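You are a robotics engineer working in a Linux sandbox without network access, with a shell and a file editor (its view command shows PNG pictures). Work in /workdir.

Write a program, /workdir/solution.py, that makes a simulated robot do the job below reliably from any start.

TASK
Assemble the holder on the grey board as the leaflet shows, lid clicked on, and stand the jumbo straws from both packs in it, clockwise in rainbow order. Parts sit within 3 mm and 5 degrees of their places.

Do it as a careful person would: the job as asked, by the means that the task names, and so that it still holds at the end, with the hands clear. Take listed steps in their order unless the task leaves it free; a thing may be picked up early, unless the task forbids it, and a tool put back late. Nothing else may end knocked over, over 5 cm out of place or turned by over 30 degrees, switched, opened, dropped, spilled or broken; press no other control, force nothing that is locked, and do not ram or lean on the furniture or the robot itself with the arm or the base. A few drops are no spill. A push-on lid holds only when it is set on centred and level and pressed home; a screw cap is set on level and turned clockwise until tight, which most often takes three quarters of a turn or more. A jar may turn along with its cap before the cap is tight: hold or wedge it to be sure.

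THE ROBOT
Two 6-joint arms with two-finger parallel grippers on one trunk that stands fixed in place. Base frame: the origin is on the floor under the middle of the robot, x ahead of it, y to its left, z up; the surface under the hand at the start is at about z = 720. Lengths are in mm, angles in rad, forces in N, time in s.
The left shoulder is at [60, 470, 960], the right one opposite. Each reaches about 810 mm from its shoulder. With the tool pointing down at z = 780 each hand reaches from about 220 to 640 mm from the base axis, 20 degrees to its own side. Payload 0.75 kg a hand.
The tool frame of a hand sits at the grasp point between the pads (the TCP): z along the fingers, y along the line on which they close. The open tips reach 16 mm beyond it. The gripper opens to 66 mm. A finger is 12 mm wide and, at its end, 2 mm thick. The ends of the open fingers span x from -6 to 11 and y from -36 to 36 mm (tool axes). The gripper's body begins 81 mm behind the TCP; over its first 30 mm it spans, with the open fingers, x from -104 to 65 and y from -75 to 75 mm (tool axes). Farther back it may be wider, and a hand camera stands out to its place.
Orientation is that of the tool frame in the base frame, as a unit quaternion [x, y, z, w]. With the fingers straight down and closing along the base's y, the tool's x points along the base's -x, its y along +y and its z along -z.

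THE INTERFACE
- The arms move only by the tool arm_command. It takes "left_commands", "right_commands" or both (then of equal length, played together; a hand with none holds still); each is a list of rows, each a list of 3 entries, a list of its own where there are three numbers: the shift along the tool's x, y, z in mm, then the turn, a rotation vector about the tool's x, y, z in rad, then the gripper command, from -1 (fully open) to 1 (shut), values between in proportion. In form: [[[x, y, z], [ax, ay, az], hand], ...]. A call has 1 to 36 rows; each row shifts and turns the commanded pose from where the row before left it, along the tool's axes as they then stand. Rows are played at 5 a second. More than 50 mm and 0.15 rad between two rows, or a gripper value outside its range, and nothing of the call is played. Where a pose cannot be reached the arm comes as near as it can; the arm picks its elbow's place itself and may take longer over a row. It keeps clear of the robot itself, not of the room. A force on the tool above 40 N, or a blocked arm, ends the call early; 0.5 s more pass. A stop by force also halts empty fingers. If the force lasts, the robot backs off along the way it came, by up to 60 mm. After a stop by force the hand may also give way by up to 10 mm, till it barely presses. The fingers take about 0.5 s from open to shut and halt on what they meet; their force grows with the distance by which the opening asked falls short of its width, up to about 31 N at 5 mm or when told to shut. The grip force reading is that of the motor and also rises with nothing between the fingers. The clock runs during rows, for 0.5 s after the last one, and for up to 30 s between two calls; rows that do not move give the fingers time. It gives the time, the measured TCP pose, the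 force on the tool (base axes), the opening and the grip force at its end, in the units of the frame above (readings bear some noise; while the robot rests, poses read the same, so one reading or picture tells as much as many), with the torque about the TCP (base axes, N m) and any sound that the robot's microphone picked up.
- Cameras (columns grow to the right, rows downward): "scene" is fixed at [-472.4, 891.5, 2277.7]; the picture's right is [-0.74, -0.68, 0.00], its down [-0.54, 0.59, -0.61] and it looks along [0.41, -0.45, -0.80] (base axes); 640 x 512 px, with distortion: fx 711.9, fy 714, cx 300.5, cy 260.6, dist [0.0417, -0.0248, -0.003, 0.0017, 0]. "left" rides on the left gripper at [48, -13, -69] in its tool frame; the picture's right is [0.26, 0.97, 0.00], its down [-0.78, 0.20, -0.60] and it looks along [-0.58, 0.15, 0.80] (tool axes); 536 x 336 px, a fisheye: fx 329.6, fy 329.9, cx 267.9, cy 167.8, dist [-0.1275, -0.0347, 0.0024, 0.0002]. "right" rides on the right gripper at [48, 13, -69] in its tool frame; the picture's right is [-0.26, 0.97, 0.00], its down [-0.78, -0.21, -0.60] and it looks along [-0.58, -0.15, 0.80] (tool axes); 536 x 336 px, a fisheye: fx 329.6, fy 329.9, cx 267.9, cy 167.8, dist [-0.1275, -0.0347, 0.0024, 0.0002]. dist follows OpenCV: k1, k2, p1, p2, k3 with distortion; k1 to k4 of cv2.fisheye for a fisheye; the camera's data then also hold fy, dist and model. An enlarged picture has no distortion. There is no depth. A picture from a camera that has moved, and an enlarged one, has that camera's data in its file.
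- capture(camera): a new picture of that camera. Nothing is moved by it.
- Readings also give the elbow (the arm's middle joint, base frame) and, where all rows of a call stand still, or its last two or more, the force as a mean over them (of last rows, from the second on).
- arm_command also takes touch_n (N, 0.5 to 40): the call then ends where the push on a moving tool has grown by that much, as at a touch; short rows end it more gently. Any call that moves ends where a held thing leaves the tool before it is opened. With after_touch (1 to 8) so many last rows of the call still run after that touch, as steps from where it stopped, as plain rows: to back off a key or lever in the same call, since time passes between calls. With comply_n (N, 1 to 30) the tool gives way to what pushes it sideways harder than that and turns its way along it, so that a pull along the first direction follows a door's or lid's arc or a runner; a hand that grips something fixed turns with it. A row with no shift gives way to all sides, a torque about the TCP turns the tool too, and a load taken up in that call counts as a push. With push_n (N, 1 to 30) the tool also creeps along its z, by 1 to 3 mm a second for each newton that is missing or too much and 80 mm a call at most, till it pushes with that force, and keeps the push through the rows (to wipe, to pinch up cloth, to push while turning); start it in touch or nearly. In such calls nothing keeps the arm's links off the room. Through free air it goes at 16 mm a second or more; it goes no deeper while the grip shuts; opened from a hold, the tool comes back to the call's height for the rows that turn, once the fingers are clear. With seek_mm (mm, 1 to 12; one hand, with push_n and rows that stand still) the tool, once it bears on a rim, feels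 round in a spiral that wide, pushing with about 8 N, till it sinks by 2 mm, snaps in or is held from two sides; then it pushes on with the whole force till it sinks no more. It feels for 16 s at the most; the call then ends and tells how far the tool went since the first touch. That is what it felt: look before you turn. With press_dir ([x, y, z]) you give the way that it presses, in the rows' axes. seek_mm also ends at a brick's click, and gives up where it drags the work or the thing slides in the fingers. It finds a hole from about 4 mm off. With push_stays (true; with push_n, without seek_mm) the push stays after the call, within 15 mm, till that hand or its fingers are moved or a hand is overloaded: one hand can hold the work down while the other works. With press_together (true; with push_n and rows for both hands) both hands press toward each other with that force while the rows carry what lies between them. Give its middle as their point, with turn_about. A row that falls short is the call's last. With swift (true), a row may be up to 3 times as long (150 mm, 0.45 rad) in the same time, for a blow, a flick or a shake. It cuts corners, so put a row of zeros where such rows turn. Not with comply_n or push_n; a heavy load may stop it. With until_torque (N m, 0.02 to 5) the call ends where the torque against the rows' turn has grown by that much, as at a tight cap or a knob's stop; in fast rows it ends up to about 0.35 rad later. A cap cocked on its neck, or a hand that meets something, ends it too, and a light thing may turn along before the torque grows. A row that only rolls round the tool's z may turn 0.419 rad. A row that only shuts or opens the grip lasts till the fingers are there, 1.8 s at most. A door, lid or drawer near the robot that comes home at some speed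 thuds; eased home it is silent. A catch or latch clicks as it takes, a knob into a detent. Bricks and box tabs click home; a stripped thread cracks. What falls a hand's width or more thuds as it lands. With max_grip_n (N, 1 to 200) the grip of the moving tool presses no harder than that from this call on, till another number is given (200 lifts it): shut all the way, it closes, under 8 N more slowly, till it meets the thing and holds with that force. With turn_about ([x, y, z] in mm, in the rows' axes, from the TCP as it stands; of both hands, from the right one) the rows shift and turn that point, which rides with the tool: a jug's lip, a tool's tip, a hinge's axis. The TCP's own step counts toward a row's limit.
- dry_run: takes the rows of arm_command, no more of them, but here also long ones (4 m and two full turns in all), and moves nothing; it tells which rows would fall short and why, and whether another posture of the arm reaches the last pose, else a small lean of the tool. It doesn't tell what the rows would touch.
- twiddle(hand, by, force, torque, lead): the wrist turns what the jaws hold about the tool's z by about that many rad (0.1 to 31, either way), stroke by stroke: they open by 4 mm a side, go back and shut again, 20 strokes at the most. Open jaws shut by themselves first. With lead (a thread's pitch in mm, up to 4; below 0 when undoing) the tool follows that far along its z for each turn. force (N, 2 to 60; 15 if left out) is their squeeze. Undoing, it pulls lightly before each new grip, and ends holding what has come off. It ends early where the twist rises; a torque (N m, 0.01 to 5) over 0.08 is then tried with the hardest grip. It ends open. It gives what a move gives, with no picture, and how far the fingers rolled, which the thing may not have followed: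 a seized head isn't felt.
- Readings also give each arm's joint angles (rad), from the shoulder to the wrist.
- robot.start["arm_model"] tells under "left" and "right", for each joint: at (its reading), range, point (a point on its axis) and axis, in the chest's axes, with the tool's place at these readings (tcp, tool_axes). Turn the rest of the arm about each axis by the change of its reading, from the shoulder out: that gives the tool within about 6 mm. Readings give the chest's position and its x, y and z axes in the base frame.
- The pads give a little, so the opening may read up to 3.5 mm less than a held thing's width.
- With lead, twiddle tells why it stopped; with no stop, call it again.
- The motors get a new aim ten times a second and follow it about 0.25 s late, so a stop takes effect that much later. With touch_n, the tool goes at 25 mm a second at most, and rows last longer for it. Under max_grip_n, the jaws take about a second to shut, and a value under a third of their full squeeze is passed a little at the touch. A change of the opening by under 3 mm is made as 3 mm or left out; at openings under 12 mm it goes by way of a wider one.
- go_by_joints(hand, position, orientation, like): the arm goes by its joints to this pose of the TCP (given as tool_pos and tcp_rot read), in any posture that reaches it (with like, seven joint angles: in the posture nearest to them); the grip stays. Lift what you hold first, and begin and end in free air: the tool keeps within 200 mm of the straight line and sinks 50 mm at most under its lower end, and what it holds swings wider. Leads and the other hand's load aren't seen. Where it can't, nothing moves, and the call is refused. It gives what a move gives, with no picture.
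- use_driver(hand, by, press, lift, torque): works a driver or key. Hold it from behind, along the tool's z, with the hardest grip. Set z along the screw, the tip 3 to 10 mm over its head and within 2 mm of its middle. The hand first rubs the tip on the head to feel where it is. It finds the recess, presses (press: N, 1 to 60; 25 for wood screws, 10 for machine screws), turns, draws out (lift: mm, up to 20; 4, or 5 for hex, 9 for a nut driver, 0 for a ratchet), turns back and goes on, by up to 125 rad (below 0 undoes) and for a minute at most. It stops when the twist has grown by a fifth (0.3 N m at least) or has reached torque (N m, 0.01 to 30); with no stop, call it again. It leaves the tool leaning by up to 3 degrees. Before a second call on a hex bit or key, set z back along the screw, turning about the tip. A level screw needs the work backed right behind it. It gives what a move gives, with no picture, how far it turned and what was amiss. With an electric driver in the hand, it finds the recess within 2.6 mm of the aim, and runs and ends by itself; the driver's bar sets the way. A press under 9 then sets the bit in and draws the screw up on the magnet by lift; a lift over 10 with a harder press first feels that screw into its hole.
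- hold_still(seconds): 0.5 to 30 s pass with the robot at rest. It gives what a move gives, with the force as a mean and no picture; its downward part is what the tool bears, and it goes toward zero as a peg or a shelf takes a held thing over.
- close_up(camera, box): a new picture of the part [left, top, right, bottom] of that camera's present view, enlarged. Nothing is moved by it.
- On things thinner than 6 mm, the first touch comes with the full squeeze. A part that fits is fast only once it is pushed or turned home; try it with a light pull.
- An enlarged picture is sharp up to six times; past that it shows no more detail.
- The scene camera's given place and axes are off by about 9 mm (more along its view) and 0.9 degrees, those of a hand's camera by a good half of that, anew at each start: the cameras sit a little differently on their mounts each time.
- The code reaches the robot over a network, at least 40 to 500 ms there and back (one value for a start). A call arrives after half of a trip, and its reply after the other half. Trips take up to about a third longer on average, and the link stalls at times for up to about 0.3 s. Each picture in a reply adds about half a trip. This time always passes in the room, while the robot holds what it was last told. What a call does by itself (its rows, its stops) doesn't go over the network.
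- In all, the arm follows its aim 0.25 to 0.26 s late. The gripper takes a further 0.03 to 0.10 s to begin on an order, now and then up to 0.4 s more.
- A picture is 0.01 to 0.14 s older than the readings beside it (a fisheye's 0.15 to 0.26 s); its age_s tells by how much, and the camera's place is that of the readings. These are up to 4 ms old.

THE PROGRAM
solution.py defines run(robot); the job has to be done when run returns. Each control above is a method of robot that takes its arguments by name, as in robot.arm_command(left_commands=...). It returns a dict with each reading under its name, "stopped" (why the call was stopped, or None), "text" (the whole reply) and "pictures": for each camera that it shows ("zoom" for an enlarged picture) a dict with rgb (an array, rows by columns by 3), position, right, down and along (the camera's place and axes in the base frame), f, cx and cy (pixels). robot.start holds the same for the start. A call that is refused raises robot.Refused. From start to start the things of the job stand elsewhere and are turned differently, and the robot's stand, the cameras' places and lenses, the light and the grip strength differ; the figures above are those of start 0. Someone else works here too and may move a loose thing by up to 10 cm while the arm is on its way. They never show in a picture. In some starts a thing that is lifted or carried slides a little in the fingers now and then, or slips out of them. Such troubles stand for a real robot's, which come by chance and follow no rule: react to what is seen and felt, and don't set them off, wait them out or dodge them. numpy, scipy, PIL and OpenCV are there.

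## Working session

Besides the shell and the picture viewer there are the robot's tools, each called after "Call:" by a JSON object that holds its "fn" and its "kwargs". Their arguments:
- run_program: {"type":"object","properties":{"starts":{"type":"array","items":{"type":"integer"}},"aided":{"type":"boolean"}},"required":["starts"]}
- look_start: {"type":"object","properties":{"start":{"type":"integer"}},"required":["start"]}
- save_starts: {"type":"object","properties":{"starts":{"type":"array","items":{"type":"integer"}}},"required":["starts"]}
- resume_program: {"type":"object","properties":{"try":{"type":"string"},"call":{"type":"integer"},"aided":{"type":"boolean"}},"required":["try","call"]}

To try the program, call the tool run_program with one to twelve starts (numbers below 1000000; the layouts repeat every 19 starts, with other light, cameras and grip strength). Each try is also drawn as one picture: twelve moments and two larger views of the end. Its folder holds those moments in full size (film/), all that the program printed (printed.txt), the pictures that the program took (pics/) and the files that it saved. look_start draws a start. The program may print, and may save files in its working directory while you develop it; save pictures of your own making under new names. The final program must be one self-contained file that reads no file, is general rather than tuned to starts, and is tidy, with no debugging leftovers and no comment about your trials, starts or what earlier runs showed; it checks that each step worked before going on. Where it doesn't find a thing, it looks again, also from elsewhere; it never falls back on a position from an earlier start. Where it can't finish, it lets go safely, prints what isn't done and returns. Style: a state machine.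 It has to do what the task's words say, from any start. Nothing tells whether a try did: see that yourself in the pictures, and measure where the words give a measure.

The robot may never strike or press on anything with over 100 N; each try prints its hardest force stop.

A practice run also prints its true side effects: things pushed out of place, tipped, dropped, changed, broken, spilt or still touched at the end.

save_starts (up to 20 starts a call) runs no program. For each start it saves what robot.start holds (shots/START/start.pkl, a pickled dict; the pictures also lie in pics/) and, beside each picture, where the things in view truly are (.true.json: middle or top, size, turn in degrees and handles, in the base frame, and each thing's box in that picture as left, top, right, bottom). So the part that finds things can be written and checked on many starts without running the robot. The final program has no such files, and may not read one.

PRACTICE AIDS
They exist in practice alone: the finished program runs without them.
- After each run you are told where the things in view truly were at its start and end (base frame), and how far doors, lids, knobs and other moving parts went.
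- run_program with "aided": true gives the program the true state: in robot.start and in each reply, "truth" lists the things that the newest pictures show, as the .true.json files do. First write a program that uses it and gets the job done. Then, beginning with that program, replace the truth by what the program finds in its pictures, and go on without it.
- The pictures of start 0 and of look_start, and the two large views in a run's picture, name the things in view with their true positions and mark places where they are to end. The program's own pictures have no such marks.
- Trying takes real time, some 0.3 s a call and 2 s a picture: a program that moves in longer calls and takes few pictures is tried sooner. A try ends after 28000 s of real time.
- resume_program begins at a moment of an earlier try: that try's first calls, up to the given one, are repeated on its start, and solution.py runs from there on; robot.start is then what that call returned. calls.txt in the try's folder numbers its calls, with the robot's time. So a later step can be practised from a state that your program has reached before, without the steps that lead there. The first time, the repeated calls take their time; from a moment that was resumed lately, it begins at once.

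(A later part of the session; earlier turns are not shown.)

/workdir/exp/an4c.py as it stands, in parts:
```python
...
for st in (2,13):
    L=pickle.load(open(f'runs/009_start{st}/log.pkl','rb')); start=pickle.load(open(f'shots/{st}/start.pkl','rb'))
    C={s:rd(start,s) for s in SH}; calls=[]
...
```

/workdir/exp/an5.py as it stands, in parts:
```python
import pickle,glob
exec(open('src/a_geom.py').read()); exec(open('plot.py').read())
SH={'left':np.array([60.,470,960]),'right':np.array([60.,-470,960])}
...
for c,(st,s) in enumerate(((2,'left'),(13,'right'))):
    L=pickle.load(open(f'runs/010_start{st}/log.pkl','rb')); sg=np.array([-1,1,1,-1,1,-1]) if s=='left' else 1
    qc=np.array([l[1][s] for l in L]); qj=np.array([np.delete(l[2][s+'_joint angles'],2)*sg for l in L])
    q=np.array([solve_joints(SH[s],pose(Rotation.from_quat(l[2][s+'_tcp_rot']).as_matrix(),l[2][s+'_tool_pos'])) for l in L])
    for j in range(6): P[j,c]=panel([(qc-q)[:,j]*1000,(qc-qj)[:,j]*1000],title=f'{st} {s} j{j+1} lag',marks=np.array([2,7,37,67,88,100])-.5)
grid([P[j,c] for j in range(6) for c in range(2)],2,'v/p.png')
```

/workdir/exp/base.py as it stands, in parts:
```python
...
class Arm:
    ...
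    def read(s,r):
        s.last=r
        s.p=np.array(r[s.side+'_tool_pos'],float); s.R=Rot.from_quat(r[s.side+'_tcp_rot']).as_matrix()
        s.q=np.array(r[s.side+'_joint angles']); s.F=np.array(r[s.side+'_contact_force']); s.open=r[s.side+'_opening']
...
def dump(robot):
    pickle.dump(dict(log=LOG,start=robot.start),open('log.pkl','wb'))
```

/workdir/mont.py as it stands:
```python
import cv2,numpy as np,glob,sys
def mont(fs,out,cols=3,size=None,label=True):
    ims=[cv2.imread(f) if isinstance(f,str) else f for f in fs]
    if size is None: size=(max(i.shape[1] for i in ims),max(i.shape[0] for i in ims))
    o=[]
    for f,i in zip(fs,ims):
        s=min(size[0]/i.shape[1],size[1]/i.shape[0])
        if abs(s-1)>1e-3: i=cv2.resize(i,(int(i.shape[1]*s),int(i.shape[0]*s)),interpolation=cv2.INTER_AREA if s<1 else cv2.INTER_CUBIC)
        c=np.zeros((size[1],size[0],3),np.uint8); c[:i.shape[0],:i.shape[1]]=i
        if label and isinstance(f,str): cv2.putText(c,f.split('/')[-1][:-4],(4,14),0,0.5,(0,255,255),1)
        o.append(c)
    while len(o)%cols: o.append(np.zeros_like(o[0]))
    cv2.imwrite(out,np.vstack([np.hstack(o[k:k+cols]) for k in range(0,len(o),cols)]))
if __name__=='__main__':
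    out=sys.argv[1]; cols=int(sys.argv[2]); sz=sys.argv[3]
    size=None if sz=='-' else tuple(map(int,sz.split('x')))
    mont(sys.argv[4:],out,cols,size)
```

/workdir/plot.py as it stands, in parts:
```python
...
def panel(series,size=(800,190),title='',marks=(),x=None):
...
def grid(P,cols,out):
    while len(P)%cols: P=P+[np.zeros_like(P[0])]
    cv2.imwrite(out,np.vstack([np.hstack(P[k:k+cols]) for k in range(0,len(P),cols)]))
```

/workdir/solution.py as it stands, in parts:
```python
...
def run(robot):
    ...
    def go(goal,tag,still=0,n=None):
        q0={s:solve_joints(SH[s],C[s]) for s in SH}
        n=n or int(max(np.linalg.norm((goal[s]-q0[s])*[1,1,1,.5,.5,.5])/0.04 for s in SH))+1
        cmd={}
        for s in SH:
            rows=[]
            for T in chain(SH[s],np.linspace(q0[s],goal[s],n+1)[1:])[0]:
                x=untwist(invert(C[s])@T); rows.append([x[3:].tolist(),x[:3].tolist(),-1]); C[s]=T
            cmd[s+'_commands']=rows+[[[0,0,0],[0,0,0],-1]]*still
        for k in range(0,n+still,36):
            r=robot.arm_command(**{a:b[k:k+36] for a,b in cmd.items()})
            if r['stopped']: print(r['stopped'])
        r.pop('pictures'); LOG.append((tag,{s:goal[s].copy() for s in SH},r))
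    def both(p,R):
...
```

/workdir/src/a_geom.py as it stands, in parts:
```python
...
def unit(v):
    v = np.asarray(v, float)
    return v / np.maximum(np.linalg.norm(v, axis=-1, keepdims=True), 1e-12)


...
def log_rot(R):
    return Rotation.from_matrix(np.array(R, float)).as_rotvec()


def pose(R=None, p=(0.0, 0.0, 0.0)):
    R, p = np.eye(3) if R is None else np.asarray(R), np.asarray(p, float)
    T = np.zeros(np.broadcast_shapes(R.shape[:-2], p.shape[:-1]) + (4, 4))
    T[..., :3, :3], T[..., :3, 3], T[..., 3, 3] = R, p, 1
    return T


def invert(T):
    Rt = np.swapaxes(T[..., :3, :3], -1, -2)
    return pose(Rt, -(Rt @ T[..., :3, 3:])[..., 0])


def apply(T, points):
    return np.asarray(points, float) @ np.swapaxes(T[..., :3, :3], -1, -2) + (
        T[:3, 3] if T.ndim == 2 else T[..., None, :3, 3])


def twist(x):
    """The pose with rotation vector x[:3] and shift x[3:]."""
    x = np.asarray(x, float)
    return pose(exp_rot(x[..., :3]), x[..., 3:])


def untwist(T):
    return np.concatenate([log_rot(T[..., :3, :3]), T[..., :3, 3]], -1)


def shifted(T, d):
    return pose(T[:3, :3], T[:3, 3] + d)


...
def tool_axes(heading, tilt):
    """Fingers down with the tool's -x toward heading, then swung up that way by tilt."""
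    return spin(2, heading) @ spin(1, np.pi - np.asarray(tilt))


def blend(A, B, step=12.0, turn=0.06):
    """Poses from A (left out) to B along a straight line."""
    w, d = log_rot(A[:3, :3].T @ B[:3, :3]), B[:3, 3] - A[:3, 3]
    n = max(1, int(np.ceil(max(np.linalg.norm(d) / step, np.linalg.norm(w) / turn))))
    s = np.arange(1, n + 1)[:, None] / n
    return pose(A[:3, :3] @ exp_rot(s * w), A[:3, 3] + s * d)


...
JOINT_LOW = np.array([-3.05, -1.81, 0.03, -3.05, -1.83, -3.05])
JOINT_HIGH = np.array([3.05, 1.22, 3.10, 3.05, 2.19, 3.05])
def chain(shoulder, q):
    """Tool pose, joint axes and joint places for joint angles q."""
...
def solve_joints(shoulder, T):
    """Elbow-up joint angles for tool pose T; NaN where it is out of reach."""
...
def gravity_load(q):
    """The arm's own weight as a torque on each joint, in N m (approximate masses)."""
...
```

View /workdir/v/p.png

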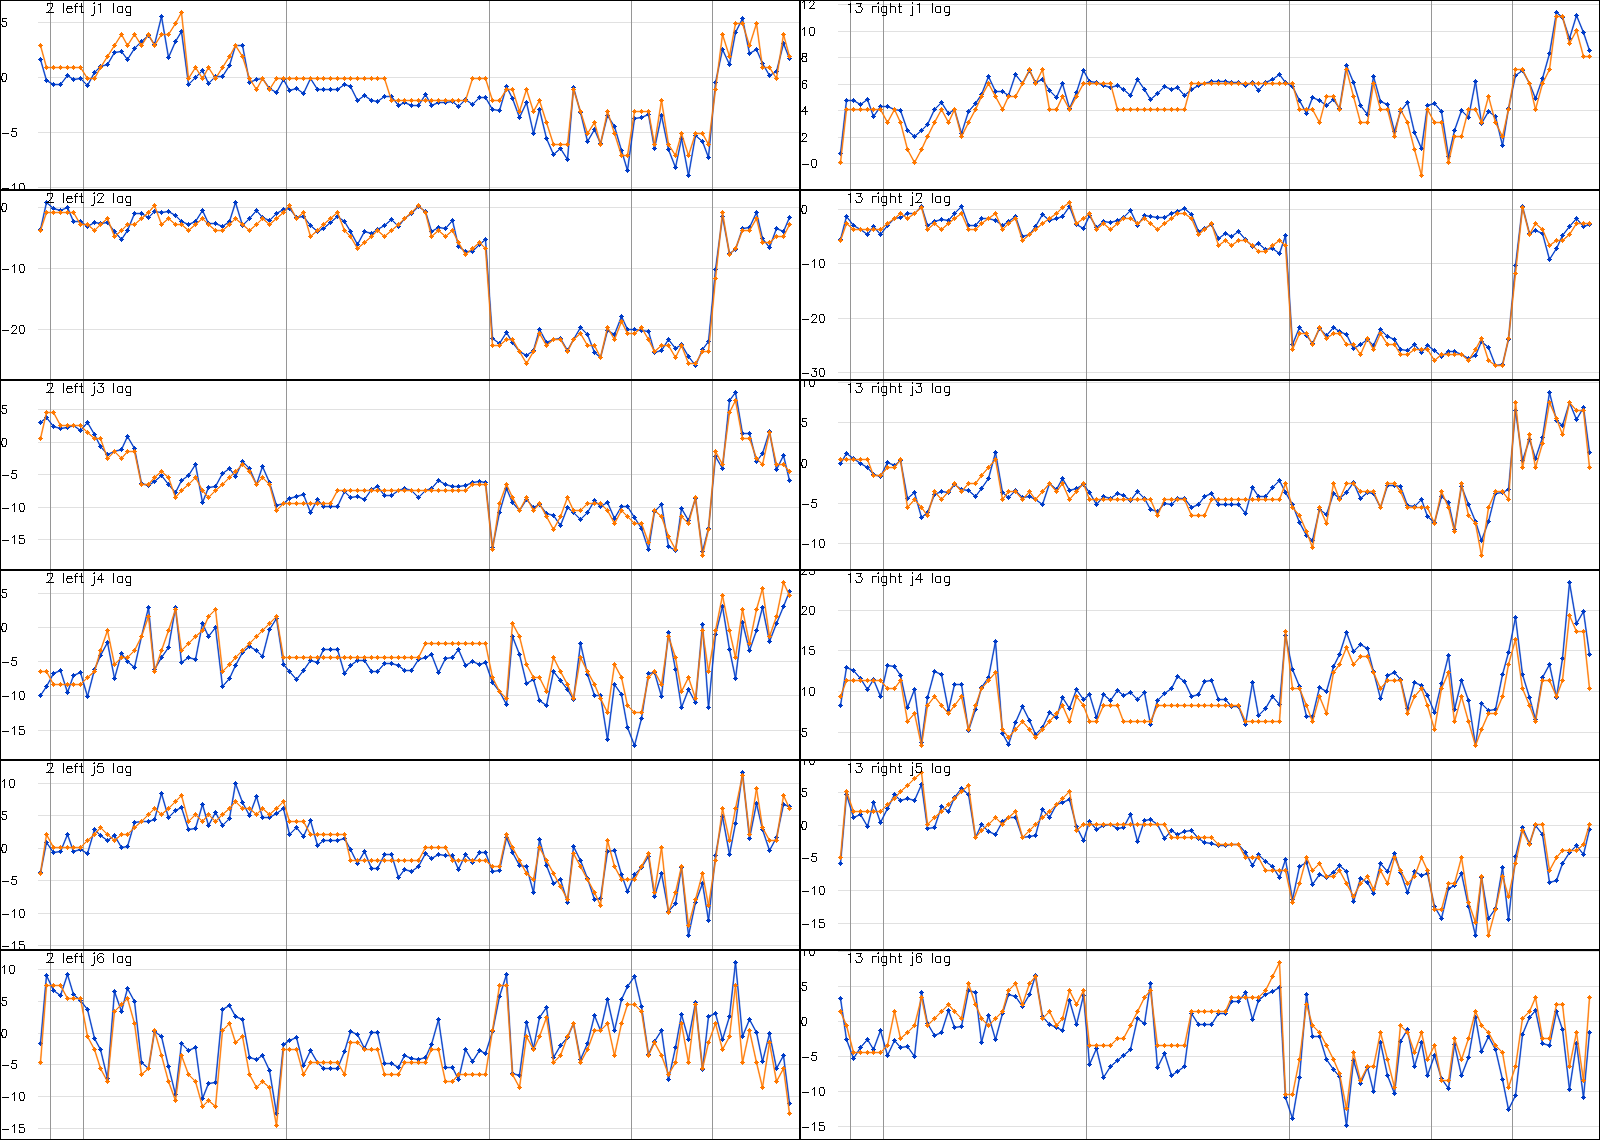

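```bash
cd /workdir && cat > exp/an5b.py <<'E'
import pickle,glob
exec(open('src/a_geom.py').read()); exec(open('plot.py').read())
SH={'left':np.array([60.,470,960]),'right':np.array([60.,-470,960])}
P={}
for c,(st,s) in enumerate(((2,'left'),(13,'right'))):
    L=pickle.load(open(f'runs/010_start{st}/log.pkl','rb')); sg=np.array([-1,1,1,-1,1,-1]) if s=='left' else 1
    qc=np.array([l[1][s] for l in L]); qj=np.array([np.delete(l[2][s+'_joint angles'],2)*sg for l in L])
    T=np.array([pose(Rotation.from_quat(l[2][s+'_tcp_rot']).as_matrix(),l[2][s+'_tool_pos']) for l in L]); Tj=chain(SH[s],qj)[0]; C=chain(SH[s],qc)[0]
    E=[np.c_[A[:,:3,3]-C[:,:3,3],1000*log_rot(A[:,:3,:3]@np.swapaxes(C[:,:3,:3],1,2))] for A in (T,Tj)]
    for j in range(6): P[j,c]=panel([e[:,j] for e in E],title=f'{st} {s} '+'x y z rx ry rz'.split()[j],marks=np.array([2,7,37,67,88,100])-.5)
    print((qj[7:37].T*1000).round().astype(int))
grid([P[j,c] for j in range(6) for c in range(2)],2,'v/p.png')
E
python3 exp/an5b.py
```

```text
[[ -230  -229  -229  -229  -229  -229  -227  -227  -225  -225  -223  -223
   -222  -222  -222  -215  -215  -213  -213  -211  -211  -211  -211  -209
   -206  -204  -204  -202  -202  -201]
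 [  -58   -56   -56   -56   -52   -52   -52   -51   -51   -51   -51   -47
    -47   -45   -44   -42   -42   -42   -40   -38   -37   -37   -37   -35
    -33   -33   -33   -31   -31   -31]
 [ 2091  2093  2094  2098  2098  2100  2100  2101  2107  2108  2108  2108
   2110  2114  2114  2114  2114  2117  2119  2119  2119  2119  2119  2119
   2121  2124  2124  2126  2131  2131]
 [-1431 -1431 -1433 -1435 -1429 -1429 -1428 -1428 -1429 -1431 -1422 -1424
  -1426 -1428 -1421 -1421 -1421 -1421 -1422 -1422 -1412 -1412 -1412 -1412
  -1412 -1412 -1412 -1412 -1412 -1405]
 [ 1054  1054  1054  1056  1058  1058  1059  1059  1059  1059  1059  1061
   1061  1061  1061  1066  1066  1068  1068  1070  1070  1070  1070  1072
   1073  1075  1075  1077  1077  1077]
 [-1246 -1243 -1239 -1236 -1246 -1246 -1246 -1241 -1232 -1232 -1237 -1232
  -1227 -1223 -1229 -1225 -1223 -1218 -1218 -1216 -1227 -1227 -1223 -1223
  -1216 -1213 -1213 -1211 -1204 -1215]]
[[ 309  309  311  314  316  316  316  316  316  318  318  321  321  321
   321  321  323  325  325  326  326  326  328  328  332  333  333  335
   335  335]
 [ -58  -58  -58  -56  -56  -56  -51  -51  -49  -49  -49  -49  -45  -44
   -44  -44  -44  -40  -40  -40  -35  -35  -35  -35  -35  -35  -35  -35
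   -30  -30]
 [2093 2094 2094 2101 2101 2103 2105 2103 2105 2105 2105 2107 2107 2108
  2108 2108 2108 2114 2114 2115 2117 2117 2119 2119 2119 2121 2121 2124
  2124 2124]
 [1510 1511 1511 1517 1517 1522 1518 1518 1520 1522 1522 1522 1527 1525
  1524 1524 1524 1532 1534 1534 1534 1536 1538 1538 1538 1538 1538 1541
  1539 1541]
 [1052 1052 1052 1052 1052 1052 1061 1061 1061 1061 1061 1061 1061 1070
  1070 1070 1070 1072 1072 1072 1077 1077 1077 1077 1077 1077 1077 1077
  1084 1084]
 [1332 1328 1333 1333 1333 1330 1335 1335 1335 1335 1337 1339 1335 1339
  1342 1344 1344 1344 1342 1342 1346 1344 1344 1351 1351 1354 1354 1351
  1354 1353]]
```

View /workdir/v/p.png

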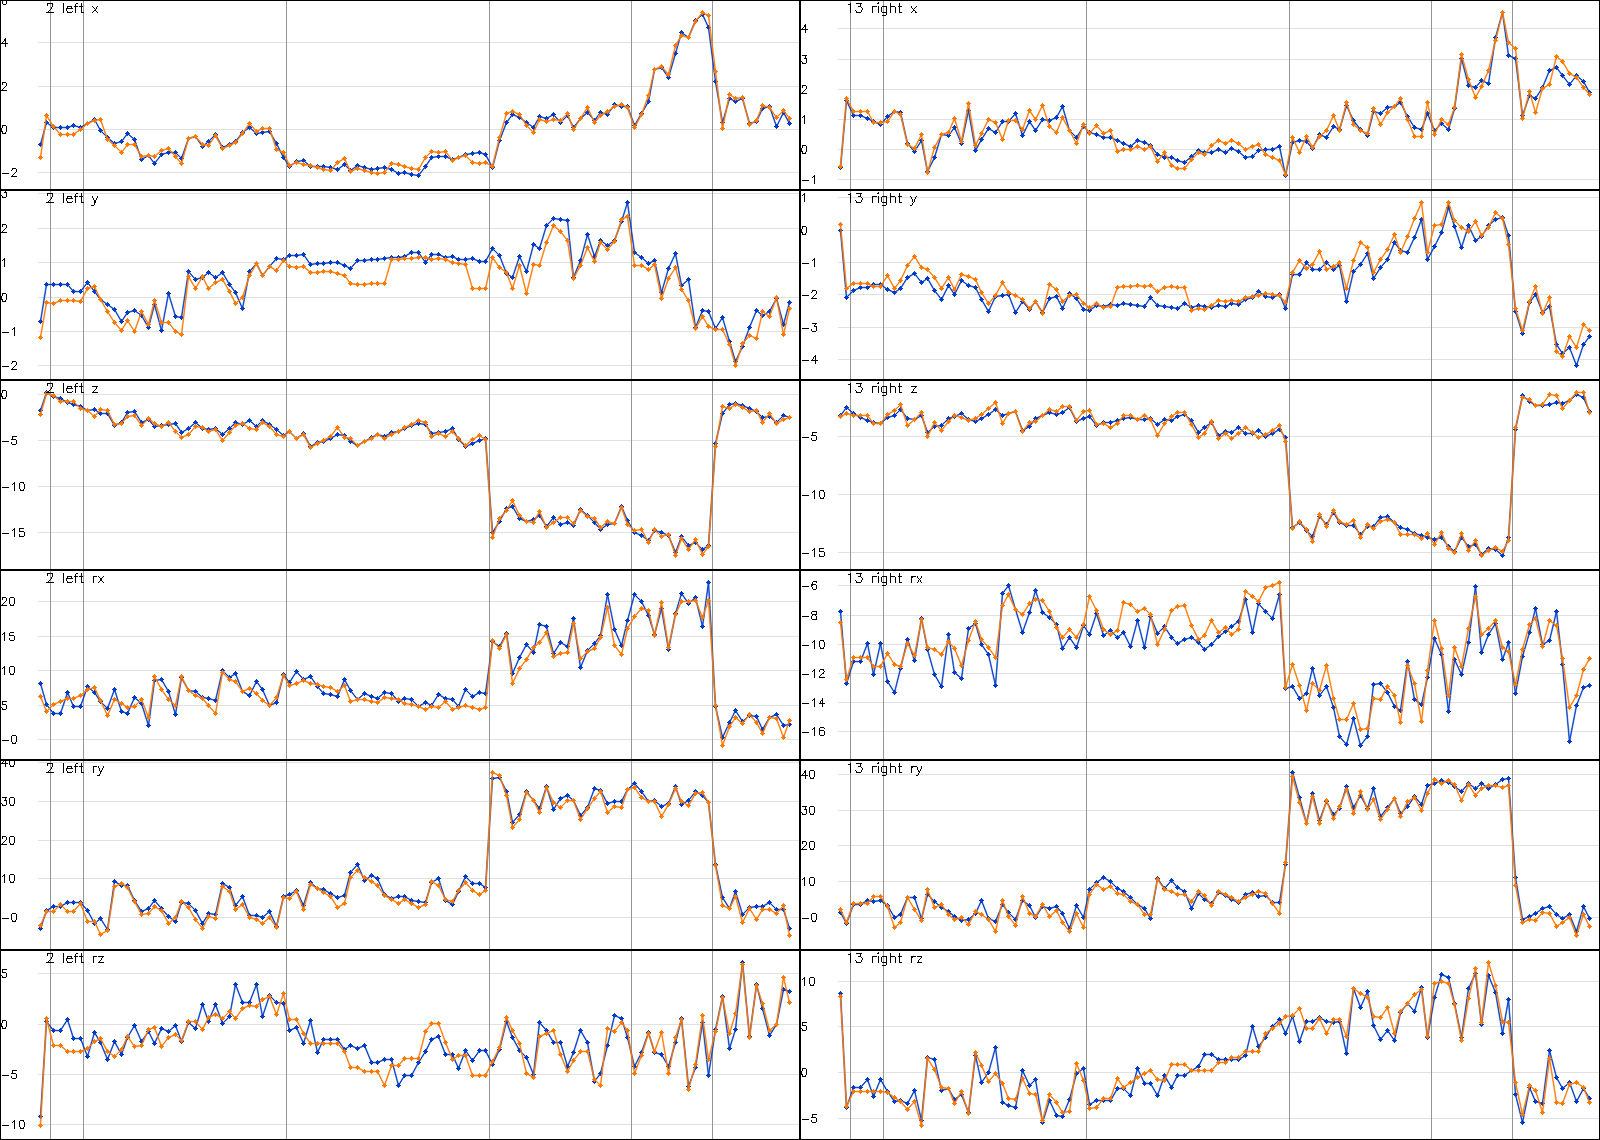

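```bash
cd /workdir && cat > src/b_arm.py <<'E'


# -------------------------------------------------------------------- arms

FULL_OPENING = 66.0
# An arm's reading errors: joint offsets, give per N m of load, camera turn and camera shift.
ERROR_SPREAD = np.array([0.02, 0.02, 0.02, 0.04, 0.04, 0.04] + [4e-4, 6e-4, 6e-4, 3e-3, 3e-3, 1e-4]
                        + [0.007] * 3 + [4.0] * 3)
# How far a joint trails its command: per N m of load, and to either side by friction.
SAG = np.array([0, 1.7, 0.9, 10, 10, 0]) * 1e-3
DRAG = np.array([1.5, 1.0, 5.0, 1.5, 1.5, 0]) * 1e-3
DRAG_PER_LOAD = np.array([0, 1.25, 0, 0, 0, 0]) * 1e-3


class Setback(Exception):
    """A step did not work out."""


def camera_pose(picture):
    u, _, vt = np.linalg.svd(np.array([picture["right"], picture["down"], picture["along"]]).T)
    return pose(u @ vt, picture["position"])


class Arm:
    """One arm: true poses from its readings, and moves that allow for sag and friction."""

    def __init__(self, robot, side):
        start = robot.start
        self.robot, self.side, self.sign = robot, side, 1 if side == "left" else -1
        self.shoulder = np.add(start["arm_model"][side]["point"][1], start["chest position"])
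        self.errors = np.zeros(len(ERROR_SPREAD))
        self.read(start)
        self.lens = start["pictures"][side]
        self.mount = invert(chain(self.shoulder, self.q)[0]) @ camera_pose(self.lens)
        self.aim, self.lean, self.in_step = self.q.copy(), np.zeros(6), False
        self.jaws = -1.0
        self.load = None

    def read(self, reply):
        turn = Rotation.from_quat(reply[self.side + "_tcp_rot"]).as_matrix()
        self.q = solve_joints(self.shoulder, pose(turn, reply[self.side + "_tool_pos"]))
        self.opening, self.reply = reply[self.side + "_opening"], reply

    def tool(self, q=None, errors=None):
        """The true tool pose at the joint readings q (by default the present ones)."""
        q, e = self.q if q is None else q, self.errors if errors is None else errors
        return chain(self.shoulder, q + e[..., :6] + e[..., 6:12] * gravity_load(q))[0]

    def eye(self, errors=None):
        """The camera's true pose in the tool frame."""
        return self.mount @ twist((self.errors if errors is None else errors)[..., 12:])

    def joints_for(self, T):
        """The joint readings at which the tool truly is at T; NaN where it cannot be."""
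        q = solve_joints(self.shoulder, T)
        q = q - self.errors[:6] - self.errors[6:12] * gravity_load(q)
        fits = ((q > JOINT_LOW + 0.08) & (q < JOINT_HIGH - 0.08)).all(-1)
        return np.where((fits & (q[..., 2] > 0.5) & (q[..., 4] > 0.25))[..., None], q, np.nan)

    @staticmethod
    def lag(q, lean):
        load = gravity_load(q)
        return lean * (DRAG + DRAG_PER_LOAD * np.abs(load)) - SAG * load

    def send(self, rows, **options):
        for first in range(0, len(rows), 36):
            reply = self.robot.arm_command(
                **{self.side + "_commands": rows[first:first + 36]}, **options)
            self.read(reply)
            if reply["stopped"]:
                self.lean, self.in_step = np.zeros(6), False
                self.aim = self.q + self.lag(self.q, self.lean)
                raise Setback(f"the {self.side} arm stopped: {reply['stopped']}")

    def rows_to(self, aims, pace):
        """Rows through these commanded joint angles, at most pace mm each."""
        rows, last = [], chain(self.shoulder, self.aim)[0]
        for T in chain(self.shoulder, np.asarray(aims))[0]:
            for step in blend(last, T, pace, 0.14):
                x = untwist(invert(last) @ step)
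                rows.append([x[3:].tolist(), x[:3].tolist(), self.jaws])
                last = step
        self.aim = np.array(aims[-1])
        return rows

    def follow(self, path, pace=45.0, **options):
        """Go through joint readings; small steps build on the lag that is there now."""
        if not np.isfinite(path).all():
            raise Setback(f"a pose is out of the {self.side} arm's reach")
        spare = self.aim - self.q - self.lag(self.q, self.lean)
        aims, last = [], self.q
        for q in path:
            self.lean = np.clip(self.lean + (q - last) / 0.002, -1, 1)
            spare = spare * np.exp(-np.abs(q - last).max() / 0.3)
            aims.append(q + self.lag(q, self.lean) + spare)
            last = q
        self.send(self.rows_to(aims, pace), **options)

    def line(self, T, pace=10.0, **options):
        """Move the tool to T along a straight line."""
        self.follow(self.joints_for(blend(self.tool(), T, pace)), **options)

    def settle(self, target, point=(0, 0, 0), within=(0.6, 0.6, 0.6), tries=8):
        """Shift the tool until one of its points is at target; True if it got there."""
        for _ in range(tries):
            T = self.tool()
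            miss = target - apply(T, point)
            if (np.abs(miss) < within).all():
                return True
            self.line(shifted(T, np.where(np.abs(miss) > np.divide(within, 2), miss, 0)))
        return bool((np.abs(target - apply(self.tool(), point)) < within).all())

    def take_up_aim(self):
        """Give an absolute command, so that the pose which rows build on is known exactly."""
        T = chain(self.shoulder, self.aim)[0]
        self.read(self.robot.go_by_joints(
            hand=self.side, position=T[:3, 3].tolist(),
            orientation=Rotation.from_matrix(T[:3, :3]).as_quat().tolist()))
        self.in_step = True

    def set_jaws(self, width, rows=3, **options):
        self.jaws = 1 - 2 * width / FULL_OPENING
        self.send([[[0, 0, 0], [0, 0, 0], self.jaws]] * rows, **options)

    def look(self, points, margin=8):
        """An enlarged picture of the part of the hand camera's view that holds these points."""
        X = apply(invert(self.tool() @ self.eye()), points)
        off_axis = np.minimum(np.arctan2(np.hypot(X[:, 0], X[:, 1]), X[:, 2]), 1.0)
        radius = off_axis * np.polyval([*self.lens["dist"][::-1], 1], off_axis ** 2)
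        pixels = unit(X[:, :2]) * (self.lens["f"] * radius)[:, None] + [self.lens["cx"], self.lens["cy"]]
        size = np.array(self.lens["rgb"].shape[1::-1])
        low, high = np.clip(pixels.min(0) - margin, 0, size), np.clip(pixels.max(0) + margin, 0, size)
        side = int(np.clip((high - low).max(), 80, size[1]))
        corner = np.clip((low + high - side) / 2, 0, size - side).astype(int)
        reply = self.robot.close_up(camera=self.side, box=[*corner.tolist(), *(corner + side).tolist()])
        return View(self, reply["pictures"]["zoom"])
E
cat > exp/e6.py <<'E'
import pickle
np.set_printoptions(precision=2,suppress=True,linewidth=200)
LOG=[]
class View:
    def __init__(s,arm,pic): LOG.append(dict(side=arm.side,pic=pic,q=arm.q.copy(),opening=arm.opening,mount=arm.mount))
def jmove(a,q):
    n=int(np.linalg.norm((q-a.q)*[1,1,1,.5,.5,.5])/0.06)+1
    a.follow(np.linspace(a.q,q,n+1)[1:]); print(a.side,'miss',(a.q-q)*1000,a.tool()[:3,3]-a.tool(q)[:3,3])
def vp(a,P,h,t,d):
    R=tool_axes(np.radians(h),np.radians(t)); E=a.eye()
    return pose(R,np.array(P)-R@(E[:3,3]+d*E[:3,2]))
def box(P,r): return np.array(P)+r*np.array([[1,0,0],[-1,0,0],[0,1,0],[0,-1,0],[0,0,1],[0,0,-1.]])
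def run(robot):
    L,R=Arm(robot,'left'),Arm(robot,'right')
    for a in (L,R):
        a.take_up_aim(); jmove(a,a.joints_for(pose(tool_axes(0,0),[330,a.sign*330,1080])))
    # start 7: cup 470,-40
    cup=np.array([470,-40,780.]); ins=np.array([470,-175,734.]); pk=np.array([478,-370,737.]); pl=np.array([491,305,737.])
    def see(a,P,h,t,d,r,tag):
        q=a.joints_for(vp(a,P,h,t,d))
        if not np.isfinite(q).all(): print('no reach',tag); return
        jmove(a,q); a.look(box(P,r)); LOG[-1]['tag']=tag
    see(R,pk+[0,0,0],-90,-36,330,140,'pack top')
    see(R,pk+[0,50,0],-90,-5,230,100,'pack front')
    see(R,pk+[-40,55,0],-90,0,170,45,'rail front')
    see(R,pk+[-40,55,0],0,10,190,55,'rail side')
    see(R,pk+[-40,55,0],0,-36,200,55,'rail top')
    see(R,pk+[0,0,0],0,0,300,130,'pack side')
    see(R,ins,30,-30,260,75,'insert top')
    see(R,ins+[0,0,35],40,10,260,75,'insert side')
    see(R,cup,50,-5,330,100,'cup')
    see(R,[650,-50,850],20,10,420,250,'leaflet')
    jmove(R,R.joints_for(pose(tool_axes(0,0),[330,-330,1080])))
    see(L,pl,90,-36,330,140,'pack top')
    see(L,pl+[0,-50,0],90,-5,230,100,'pack front')
    see(L,[650,-50,850],-15,15,450,250,'leaflet')
    see(L,[640,60,830],0,15,330,160,'leaflet')
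    # the right hand, seen by the left
    for h in (0,90,-90):
        jmove(L,L.joints_for(pose(tool_axes(0,0),[330,330,1080])))
        jmove(R,R.joints_for(pose(tool_axes(np.radians(h),0),[380,-200,1020])))
        see(L,[380,-200,1120],-90,54,450,170,'hand')
        if h==90:
            R.set_jaws(12); L.look(box([380,-200,1080],100)); LOG[-1]['tag']='hand12'
            for w in (66,40,26,12):
                R.set_jaws(w); r=robot.capture(camera='right'); LOG.append(dict(tag='fingers',side='right',pic=r['pictures']['right'],q=R.q,opening=R.opening,mount=R.mount))
            R.set_jaws(66)
    pickle.dump(dict(log=LOG,start=robot.start),open('log.pkl','wb'))
E
cat src/a_geom.py src/b_arm.py exp/e6.py > solution.py
cat > exp/fake.py <<'E'
"""A kinematic stand-in, to catch errors before a real run."""
import pickle,sys
src=open('solution.py').read(); exec(src)
class Fake:
    class Refused(Exception): pass
    def __init__(s,st):
        s.start=pickle.load(open(f'shots/{st}/start.pkl','rb')); s.r=dict(s.start); s.n=0
        s.T={a:pose(Rotation.from_quat(s.r[a+'_tcp_rot']).as_matrix(),s.r[a+'_tool_pos']) for a in ('left','right')}
    def rep(s):
        s.n+=1
        for a,T in s.T.items(): s.r[a+'_tcp_rot']=Rotation.from_matrix(T[:3,:3]).as_quat(); s.r[a+'_tool_pos']=T[:3,3].copy()
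        return dict(s.r)
    def arm_command(s,**k):
        for a in s.T:
            for d,w,g in k.get(a+'_commands',[]):
                assert np.linalg.norm(d)<=50 and np.linalg.norm(w)<=.15 and -1<=g<=1
                s.T[a]=s.T[a]@twist(np.r_[w,d])
        return s.rep()
    def go_by_joints(s,hand,position,orientation,**k): s.T[hand]=pose(Rotation.from_quat(orientation).as_matrix(),position); return s.rep()
    def close_up(s,camera,box): r=s.rep(); print('  box',camera,box,s.T[camera][:3,3].round()); r['pictures']={'zoom':None}; return r
    def capture(s,camera): r=s.rep(); r['pictures']={camera:None}; return r
import os; f=Fake(int(sys.argv[1])); os.chdir('/tmp'); run(f); print(f.n,'calls')
E
python3 exp/fake.py 7 | grep -v miss
```

```text
  box right [137, 37, 403, 303] [ 518. -369.  983.]
  box right [136, 22, 404, 290] [ 502. -244.  862.]
  box right [180, 68, 351, 239] [ 452. -264.  813.]
  box right [170, 63, 360, 253] [ 365. -297.  814.]
  box right [177, 73, 361, 257] [ 438. -297.  853.]
  box right [137, 20, 406, 289] [ 353. -337.  913.]
no reach insert top
  box right [165, 74, 349, 258] [ 360. -232.  890.]
  box right [174, 73, 346, 245] [ 362. -111.  990.]
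  box right [91, 0, 427, 336] [ 410.  -84. 1083.]
  box left [132, 38, 397, 303] [532. 305. 984.]
  box left [130, 22, 398, 290] [516. 179. 864.]
no reach leaflet
no reach leaflet
  box left [140, 42, 385, 287] [ 323.  160. 1122.]
  box left [142, 38, 386, 282] [ 321.  161. 1128.]
  box left [197, 55, 351, 209] [ 321.  161. 1128.]
  box left [142, 38, 386, 282] [ 321.  161. 1128.]
50 calls
```

```bash
cd /workdir && sed -i "s/see(R,ins,30,-30,260,75,'insert top')/see(R,ins,30,-15,260,75,'insert top')/; s/see(L,\[650,-50,850\],-15,15,450,250,'leaflet')/see(L,[650,-50,850],-35,25,470,250,'leaflet')/; s/see(L,\[640,60,830\],0,15,330,160,'leaflet')/see(L,[640,60,830],-25,25,380,160,'leaflet')/" exp/e6.py && cat src/a_geom.py src/b_arm.py exp/e6.py > solution.py && python3 exp/fake.py 7 | grep -v miss
```

```text
  box right [137, 37, 403, 303] [ 518. -369.  983.]
  box right [136, 22, 404, 290] [ 502. -244.  862.]
  box right [180, 68, 351, 239] [ 452. -264.  813.]
  box right [170, 63, 360, 253] [ 365. -297.  814.]
  box right [177, 73, 361, 257] [ 438. -297.  853.]
  box right [137, 20, 406, 289] [ 353. -337.  913.]
  box right [169, 60, 359, 250] [ 403. -181.  898.]
  box right [169, 70, 350, 251] [ 359. -235.  895.]
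  box right [174, 72, 347, 245] [ 362. -110.  990.]
  box right [92, 0, 428, 336] [ 410.  -84. 1083.]
  box left [132, 38, 397, 303] [532. 305. 984.]
  box left [130, 22, 398, 290] [516. 179. 864.]
  box left [135, 18, 452, 335] [ 343.   92. 1046.]
  box left [141, 56, 411, 326] [391. 127. 967.]
  box left [140, 42, 385, 287] [ 323.  160. 1122.]
  box left [142, 38, 386, 282] [ 321.  161. 1128.]
  box left [197, 55, 351, 209] [ 321.  161. 1128.]
  box left [142, 38, 386, 282] [ 321.  161. 1128.]
56 calls
```

Call:
{"fn": "run_program", "kwargs": {"starts": [7]}}

```text
start 7: the program ran to its end; ended at 121 s after 56 calls; force stops 0; side effects: none; picture: runs/011_start7/film.png
truly, at the start (base frame, mm): straw holder middle [470.0, -40.0, 778.0], turned -92.0 degrees; drain insert middle [465.0, -175.0, 770.0], turned -92.0 degrees; jumbo straw middle [425.0, 308.0, 737.0], turned 88.0 degrees; jumbo straw middle [453.0, 308.0, 737.0], turned 88.0 degrees; jumbo straw middle [481.0, 307.0, 737.0], turned 88.0 degrees; jumbo straw middle [509.0, 306.0, 737.0], turned 88.0 degrees; jumbo straw middle [537.0, 305.0, 737.0], turned 88.0 degrees; jumbo straw middle [565.0, 305.0, 737.0], turned 88.0 degrees; jumbo straw middle [417.0, -418.0, 737.0], turned -87.0 degrees; jumbo straw middle [445.0, -417.0, 737.0], turned -87.0 degrees; jumbo straw middle [473.0, -416.0, 737.0], turned -87.0 degrees; jumbo straw middle [501.0, -415.0, 737.0], turned -87.0 degrees; jumbo straw middle [529.0, -413.0, 737.0], turned -87.0 degrees; jumbo straw middle [557.0, -412.0, 737.0], turned -87.0 degrees; holder lid middle [474.0, 97.0, 746.0], turned -92.0 degrees; parts board middle [470.0, -40.0, 723.0], turned -92.0 degrees
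truly, at the end (base frame, mm): straw holder middle [470.0, -40.0, 778.0], turned -92.0 degrees; drain insert middle [465.0, -175.0, 770.0], turned -92.0 degrees; jumbo straw middle [425.0, 308.0, 737.0], turned 88.0 degrees; jumbo straw middle [453.0, 308.0, 737.0], turned 88.0 degrees; jumbo straw middle [481.0, 307.0, 737.0], turned 88.0 degrees; jumbo straw middle [509.0, 306.0, 737.0], turned 88.0 degrees; jumbo straw middle [537.0, 305.0, 737.0], turned 88.0 degrees; jumbo straw middle [565.0, 305.0, 737.0], turned 88.0 degrees; jumbo straw middle [417.0, -418.0, 737.0], turned -87.0 degrees; jumbo straw middle [445.0, -417.0, 737.0], turned -87.0 degrees; jumbo straw middle [473.0, -416.0, 737.0], turned -87.0 degrees; jumbo straw middle [501.0, -415.0, 737.0], turned -87.0 degrees; jumbo straw middle [529.0, -413.0, 737.0], turned -87.0 degrees; jumbo straw middle [557.0, -412.0, 737.0], turned -87.0 degrees; holder lid middle [474.0, 97.0, 746.0], turned -92.0 degrees; parts board middle [470.0, -40.0, 723.0], turned -92.0 degrees
left miss [-3.05 10.18 -4.35 -0.16  3.11 -3.06] [ 0.8 -1.5 -1.8]
right miss [ 5.22 10.34 -7.19 -2.51  4.96  9.09] [ 0.9  1.7 -1. ]
right miss [-1.61 -0.74  7.46 -3.32 -1.08 -3.31] [-1.55 -1.21 -2.19]
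right miss [ 2.07 -0.03  4.89  4.88 -3.47 -6.02] [-1.59  1.31 -1.26]
right miss [-1.79  2.51 -0.51 -3.92  1.23  3.45] [ 0.26 -1.45 -0.98]
right miss [ 2.19  4.89 -2.16 -2.55  6.45  8.06] [-1.   -0.29 -1.36]
right miss [-2.97  5.67 -1.03 -0.4   6.81  3.58] [-0.83 -1.71 -1.42]
right miss [-1.82  6.2   1.79  1.7   0.13 -2.68] [-0.78 -0.67 -2.45]
right miss [ 1.17  2.56  7.68 -2.77 -2.45  4.75] [-1.47 -1.23 -3.08]
right miss [ 0.05 10.14 -9.34 -1.02  9.62  4.57] [ 0.67  0.37 -1.53]
right miss [-3.82  4.13  4.21 -1.95 -4.32 -3.77] [ 1.7  -1.37 -3.19]
right miss [-0.13 -1.9  16.61 -1.15 -6.36  0.49] [-0.29 -0.83 -4.06]
right miss [-1.78  1.32 -2.    2.76  6.01 -1.64] [-0.6 -0.3  0.2]
left miss [ 1.07  4.96  5.15 -1.   -0.29  6.18] [-0.85  0.46 -3.84]
left miss [ 2.29  3.2  -2.05 -4.96  6.27  5.05] [-0.66  0.7  -1.09]
left miss [-1.88  6.3  -0.71 -0.93  2.14 -8.03] [-0.69 -0.79 -2.9 ]
left miss [ 2.63 -4.57  0.06 -8.76  2.91 17.59] [-0.49  0.63  1.64]
left miss [-4.44 -1.63  6.99  0.93 -7.13 -4.4 ] [-0.6 -1.  -1.6]
right miss [ 8.45 -6.57 12.56 -2.18  3.78  6.61] [-5.  -0.2 -1. ]
left miss [ 3.6  -0.28  1.86  2.57  0.71 -8.02] [ 0.81  1.39 -0.98]
left miss [-2.48  0.35 13.67  0.77 -6.85 -4.45] [-1.3  0.  -4.2]
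right miss [ 0.87  4.01  1.43 -0.64  2.54  7.98] [-0.6 -0.2 -2.1]
left miss [ 1.73  1.97  3.57  4.67 -1.82 -6.01] [ 0.91  0.99 -2.68]
left miss [-1.35 -0.78  9.49 -3.67 -1.6   6.49] [-1.9 -0.3 -2.6]
right miss [ 0.39 -1.09  0.54 -1.49 -5.6  -2.33] [0.8 0.5 0.3]
left miss [-0.28 -0.19  2.48 -1.17 -0.42 -1.83] [-0.39 -0.01 -0.68]
```

```bash
cd /workdir && ls runs/011_start7/pics/*.png | tr '\n' ' '; F=($(ls runs/011_start7/pics/*zoom.png)); python3 mont.py v/m.png 3 536x536 ${F[@]:0:9}; python3 mont.py v/m2.png 3 536x536 ${F[@]:9:9}
```

```text
runs/011_start7/pics/000_left.png runs/011_start7/pics/000_right.png runs/011_start7/pics/000_scene.png runs/011_start7/pics/008_zoom.png runs/011_start7/pics/010_zoom.png runs/011_start7/pics/013_zoom.png runs/011_start7/pics/015_zoom.png runs/011_start7/pics/018_zoom.png runs/011_start7/pics/021_zoom.png runs/011_start7/pics/023_zoom.png runs/011_start7/pics/026_zoom.png runs/011_start7/pics/028_zoom.png runs/011_start7/pics/031_zoom.png runs/011_start7/pics/035_zoom.png runs/011_start7/pics/038_zoom.png runs/011_start7/pics/041_zoom.png runs/011_start7/pics/043_zoom.png runs/011_start7/pics/049_zoom.png runs/011_start7/pics/054_zoom.png runs/011_start7/pics/057_zoom.png runs/011_start7/pics/059_right.png runs/011_start7/pics/061_right.png runs/011_start7/pics/064_right.png runs/011_start7/pics/066_right.png runs/011_start7/pics/073_zoom.png 
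```

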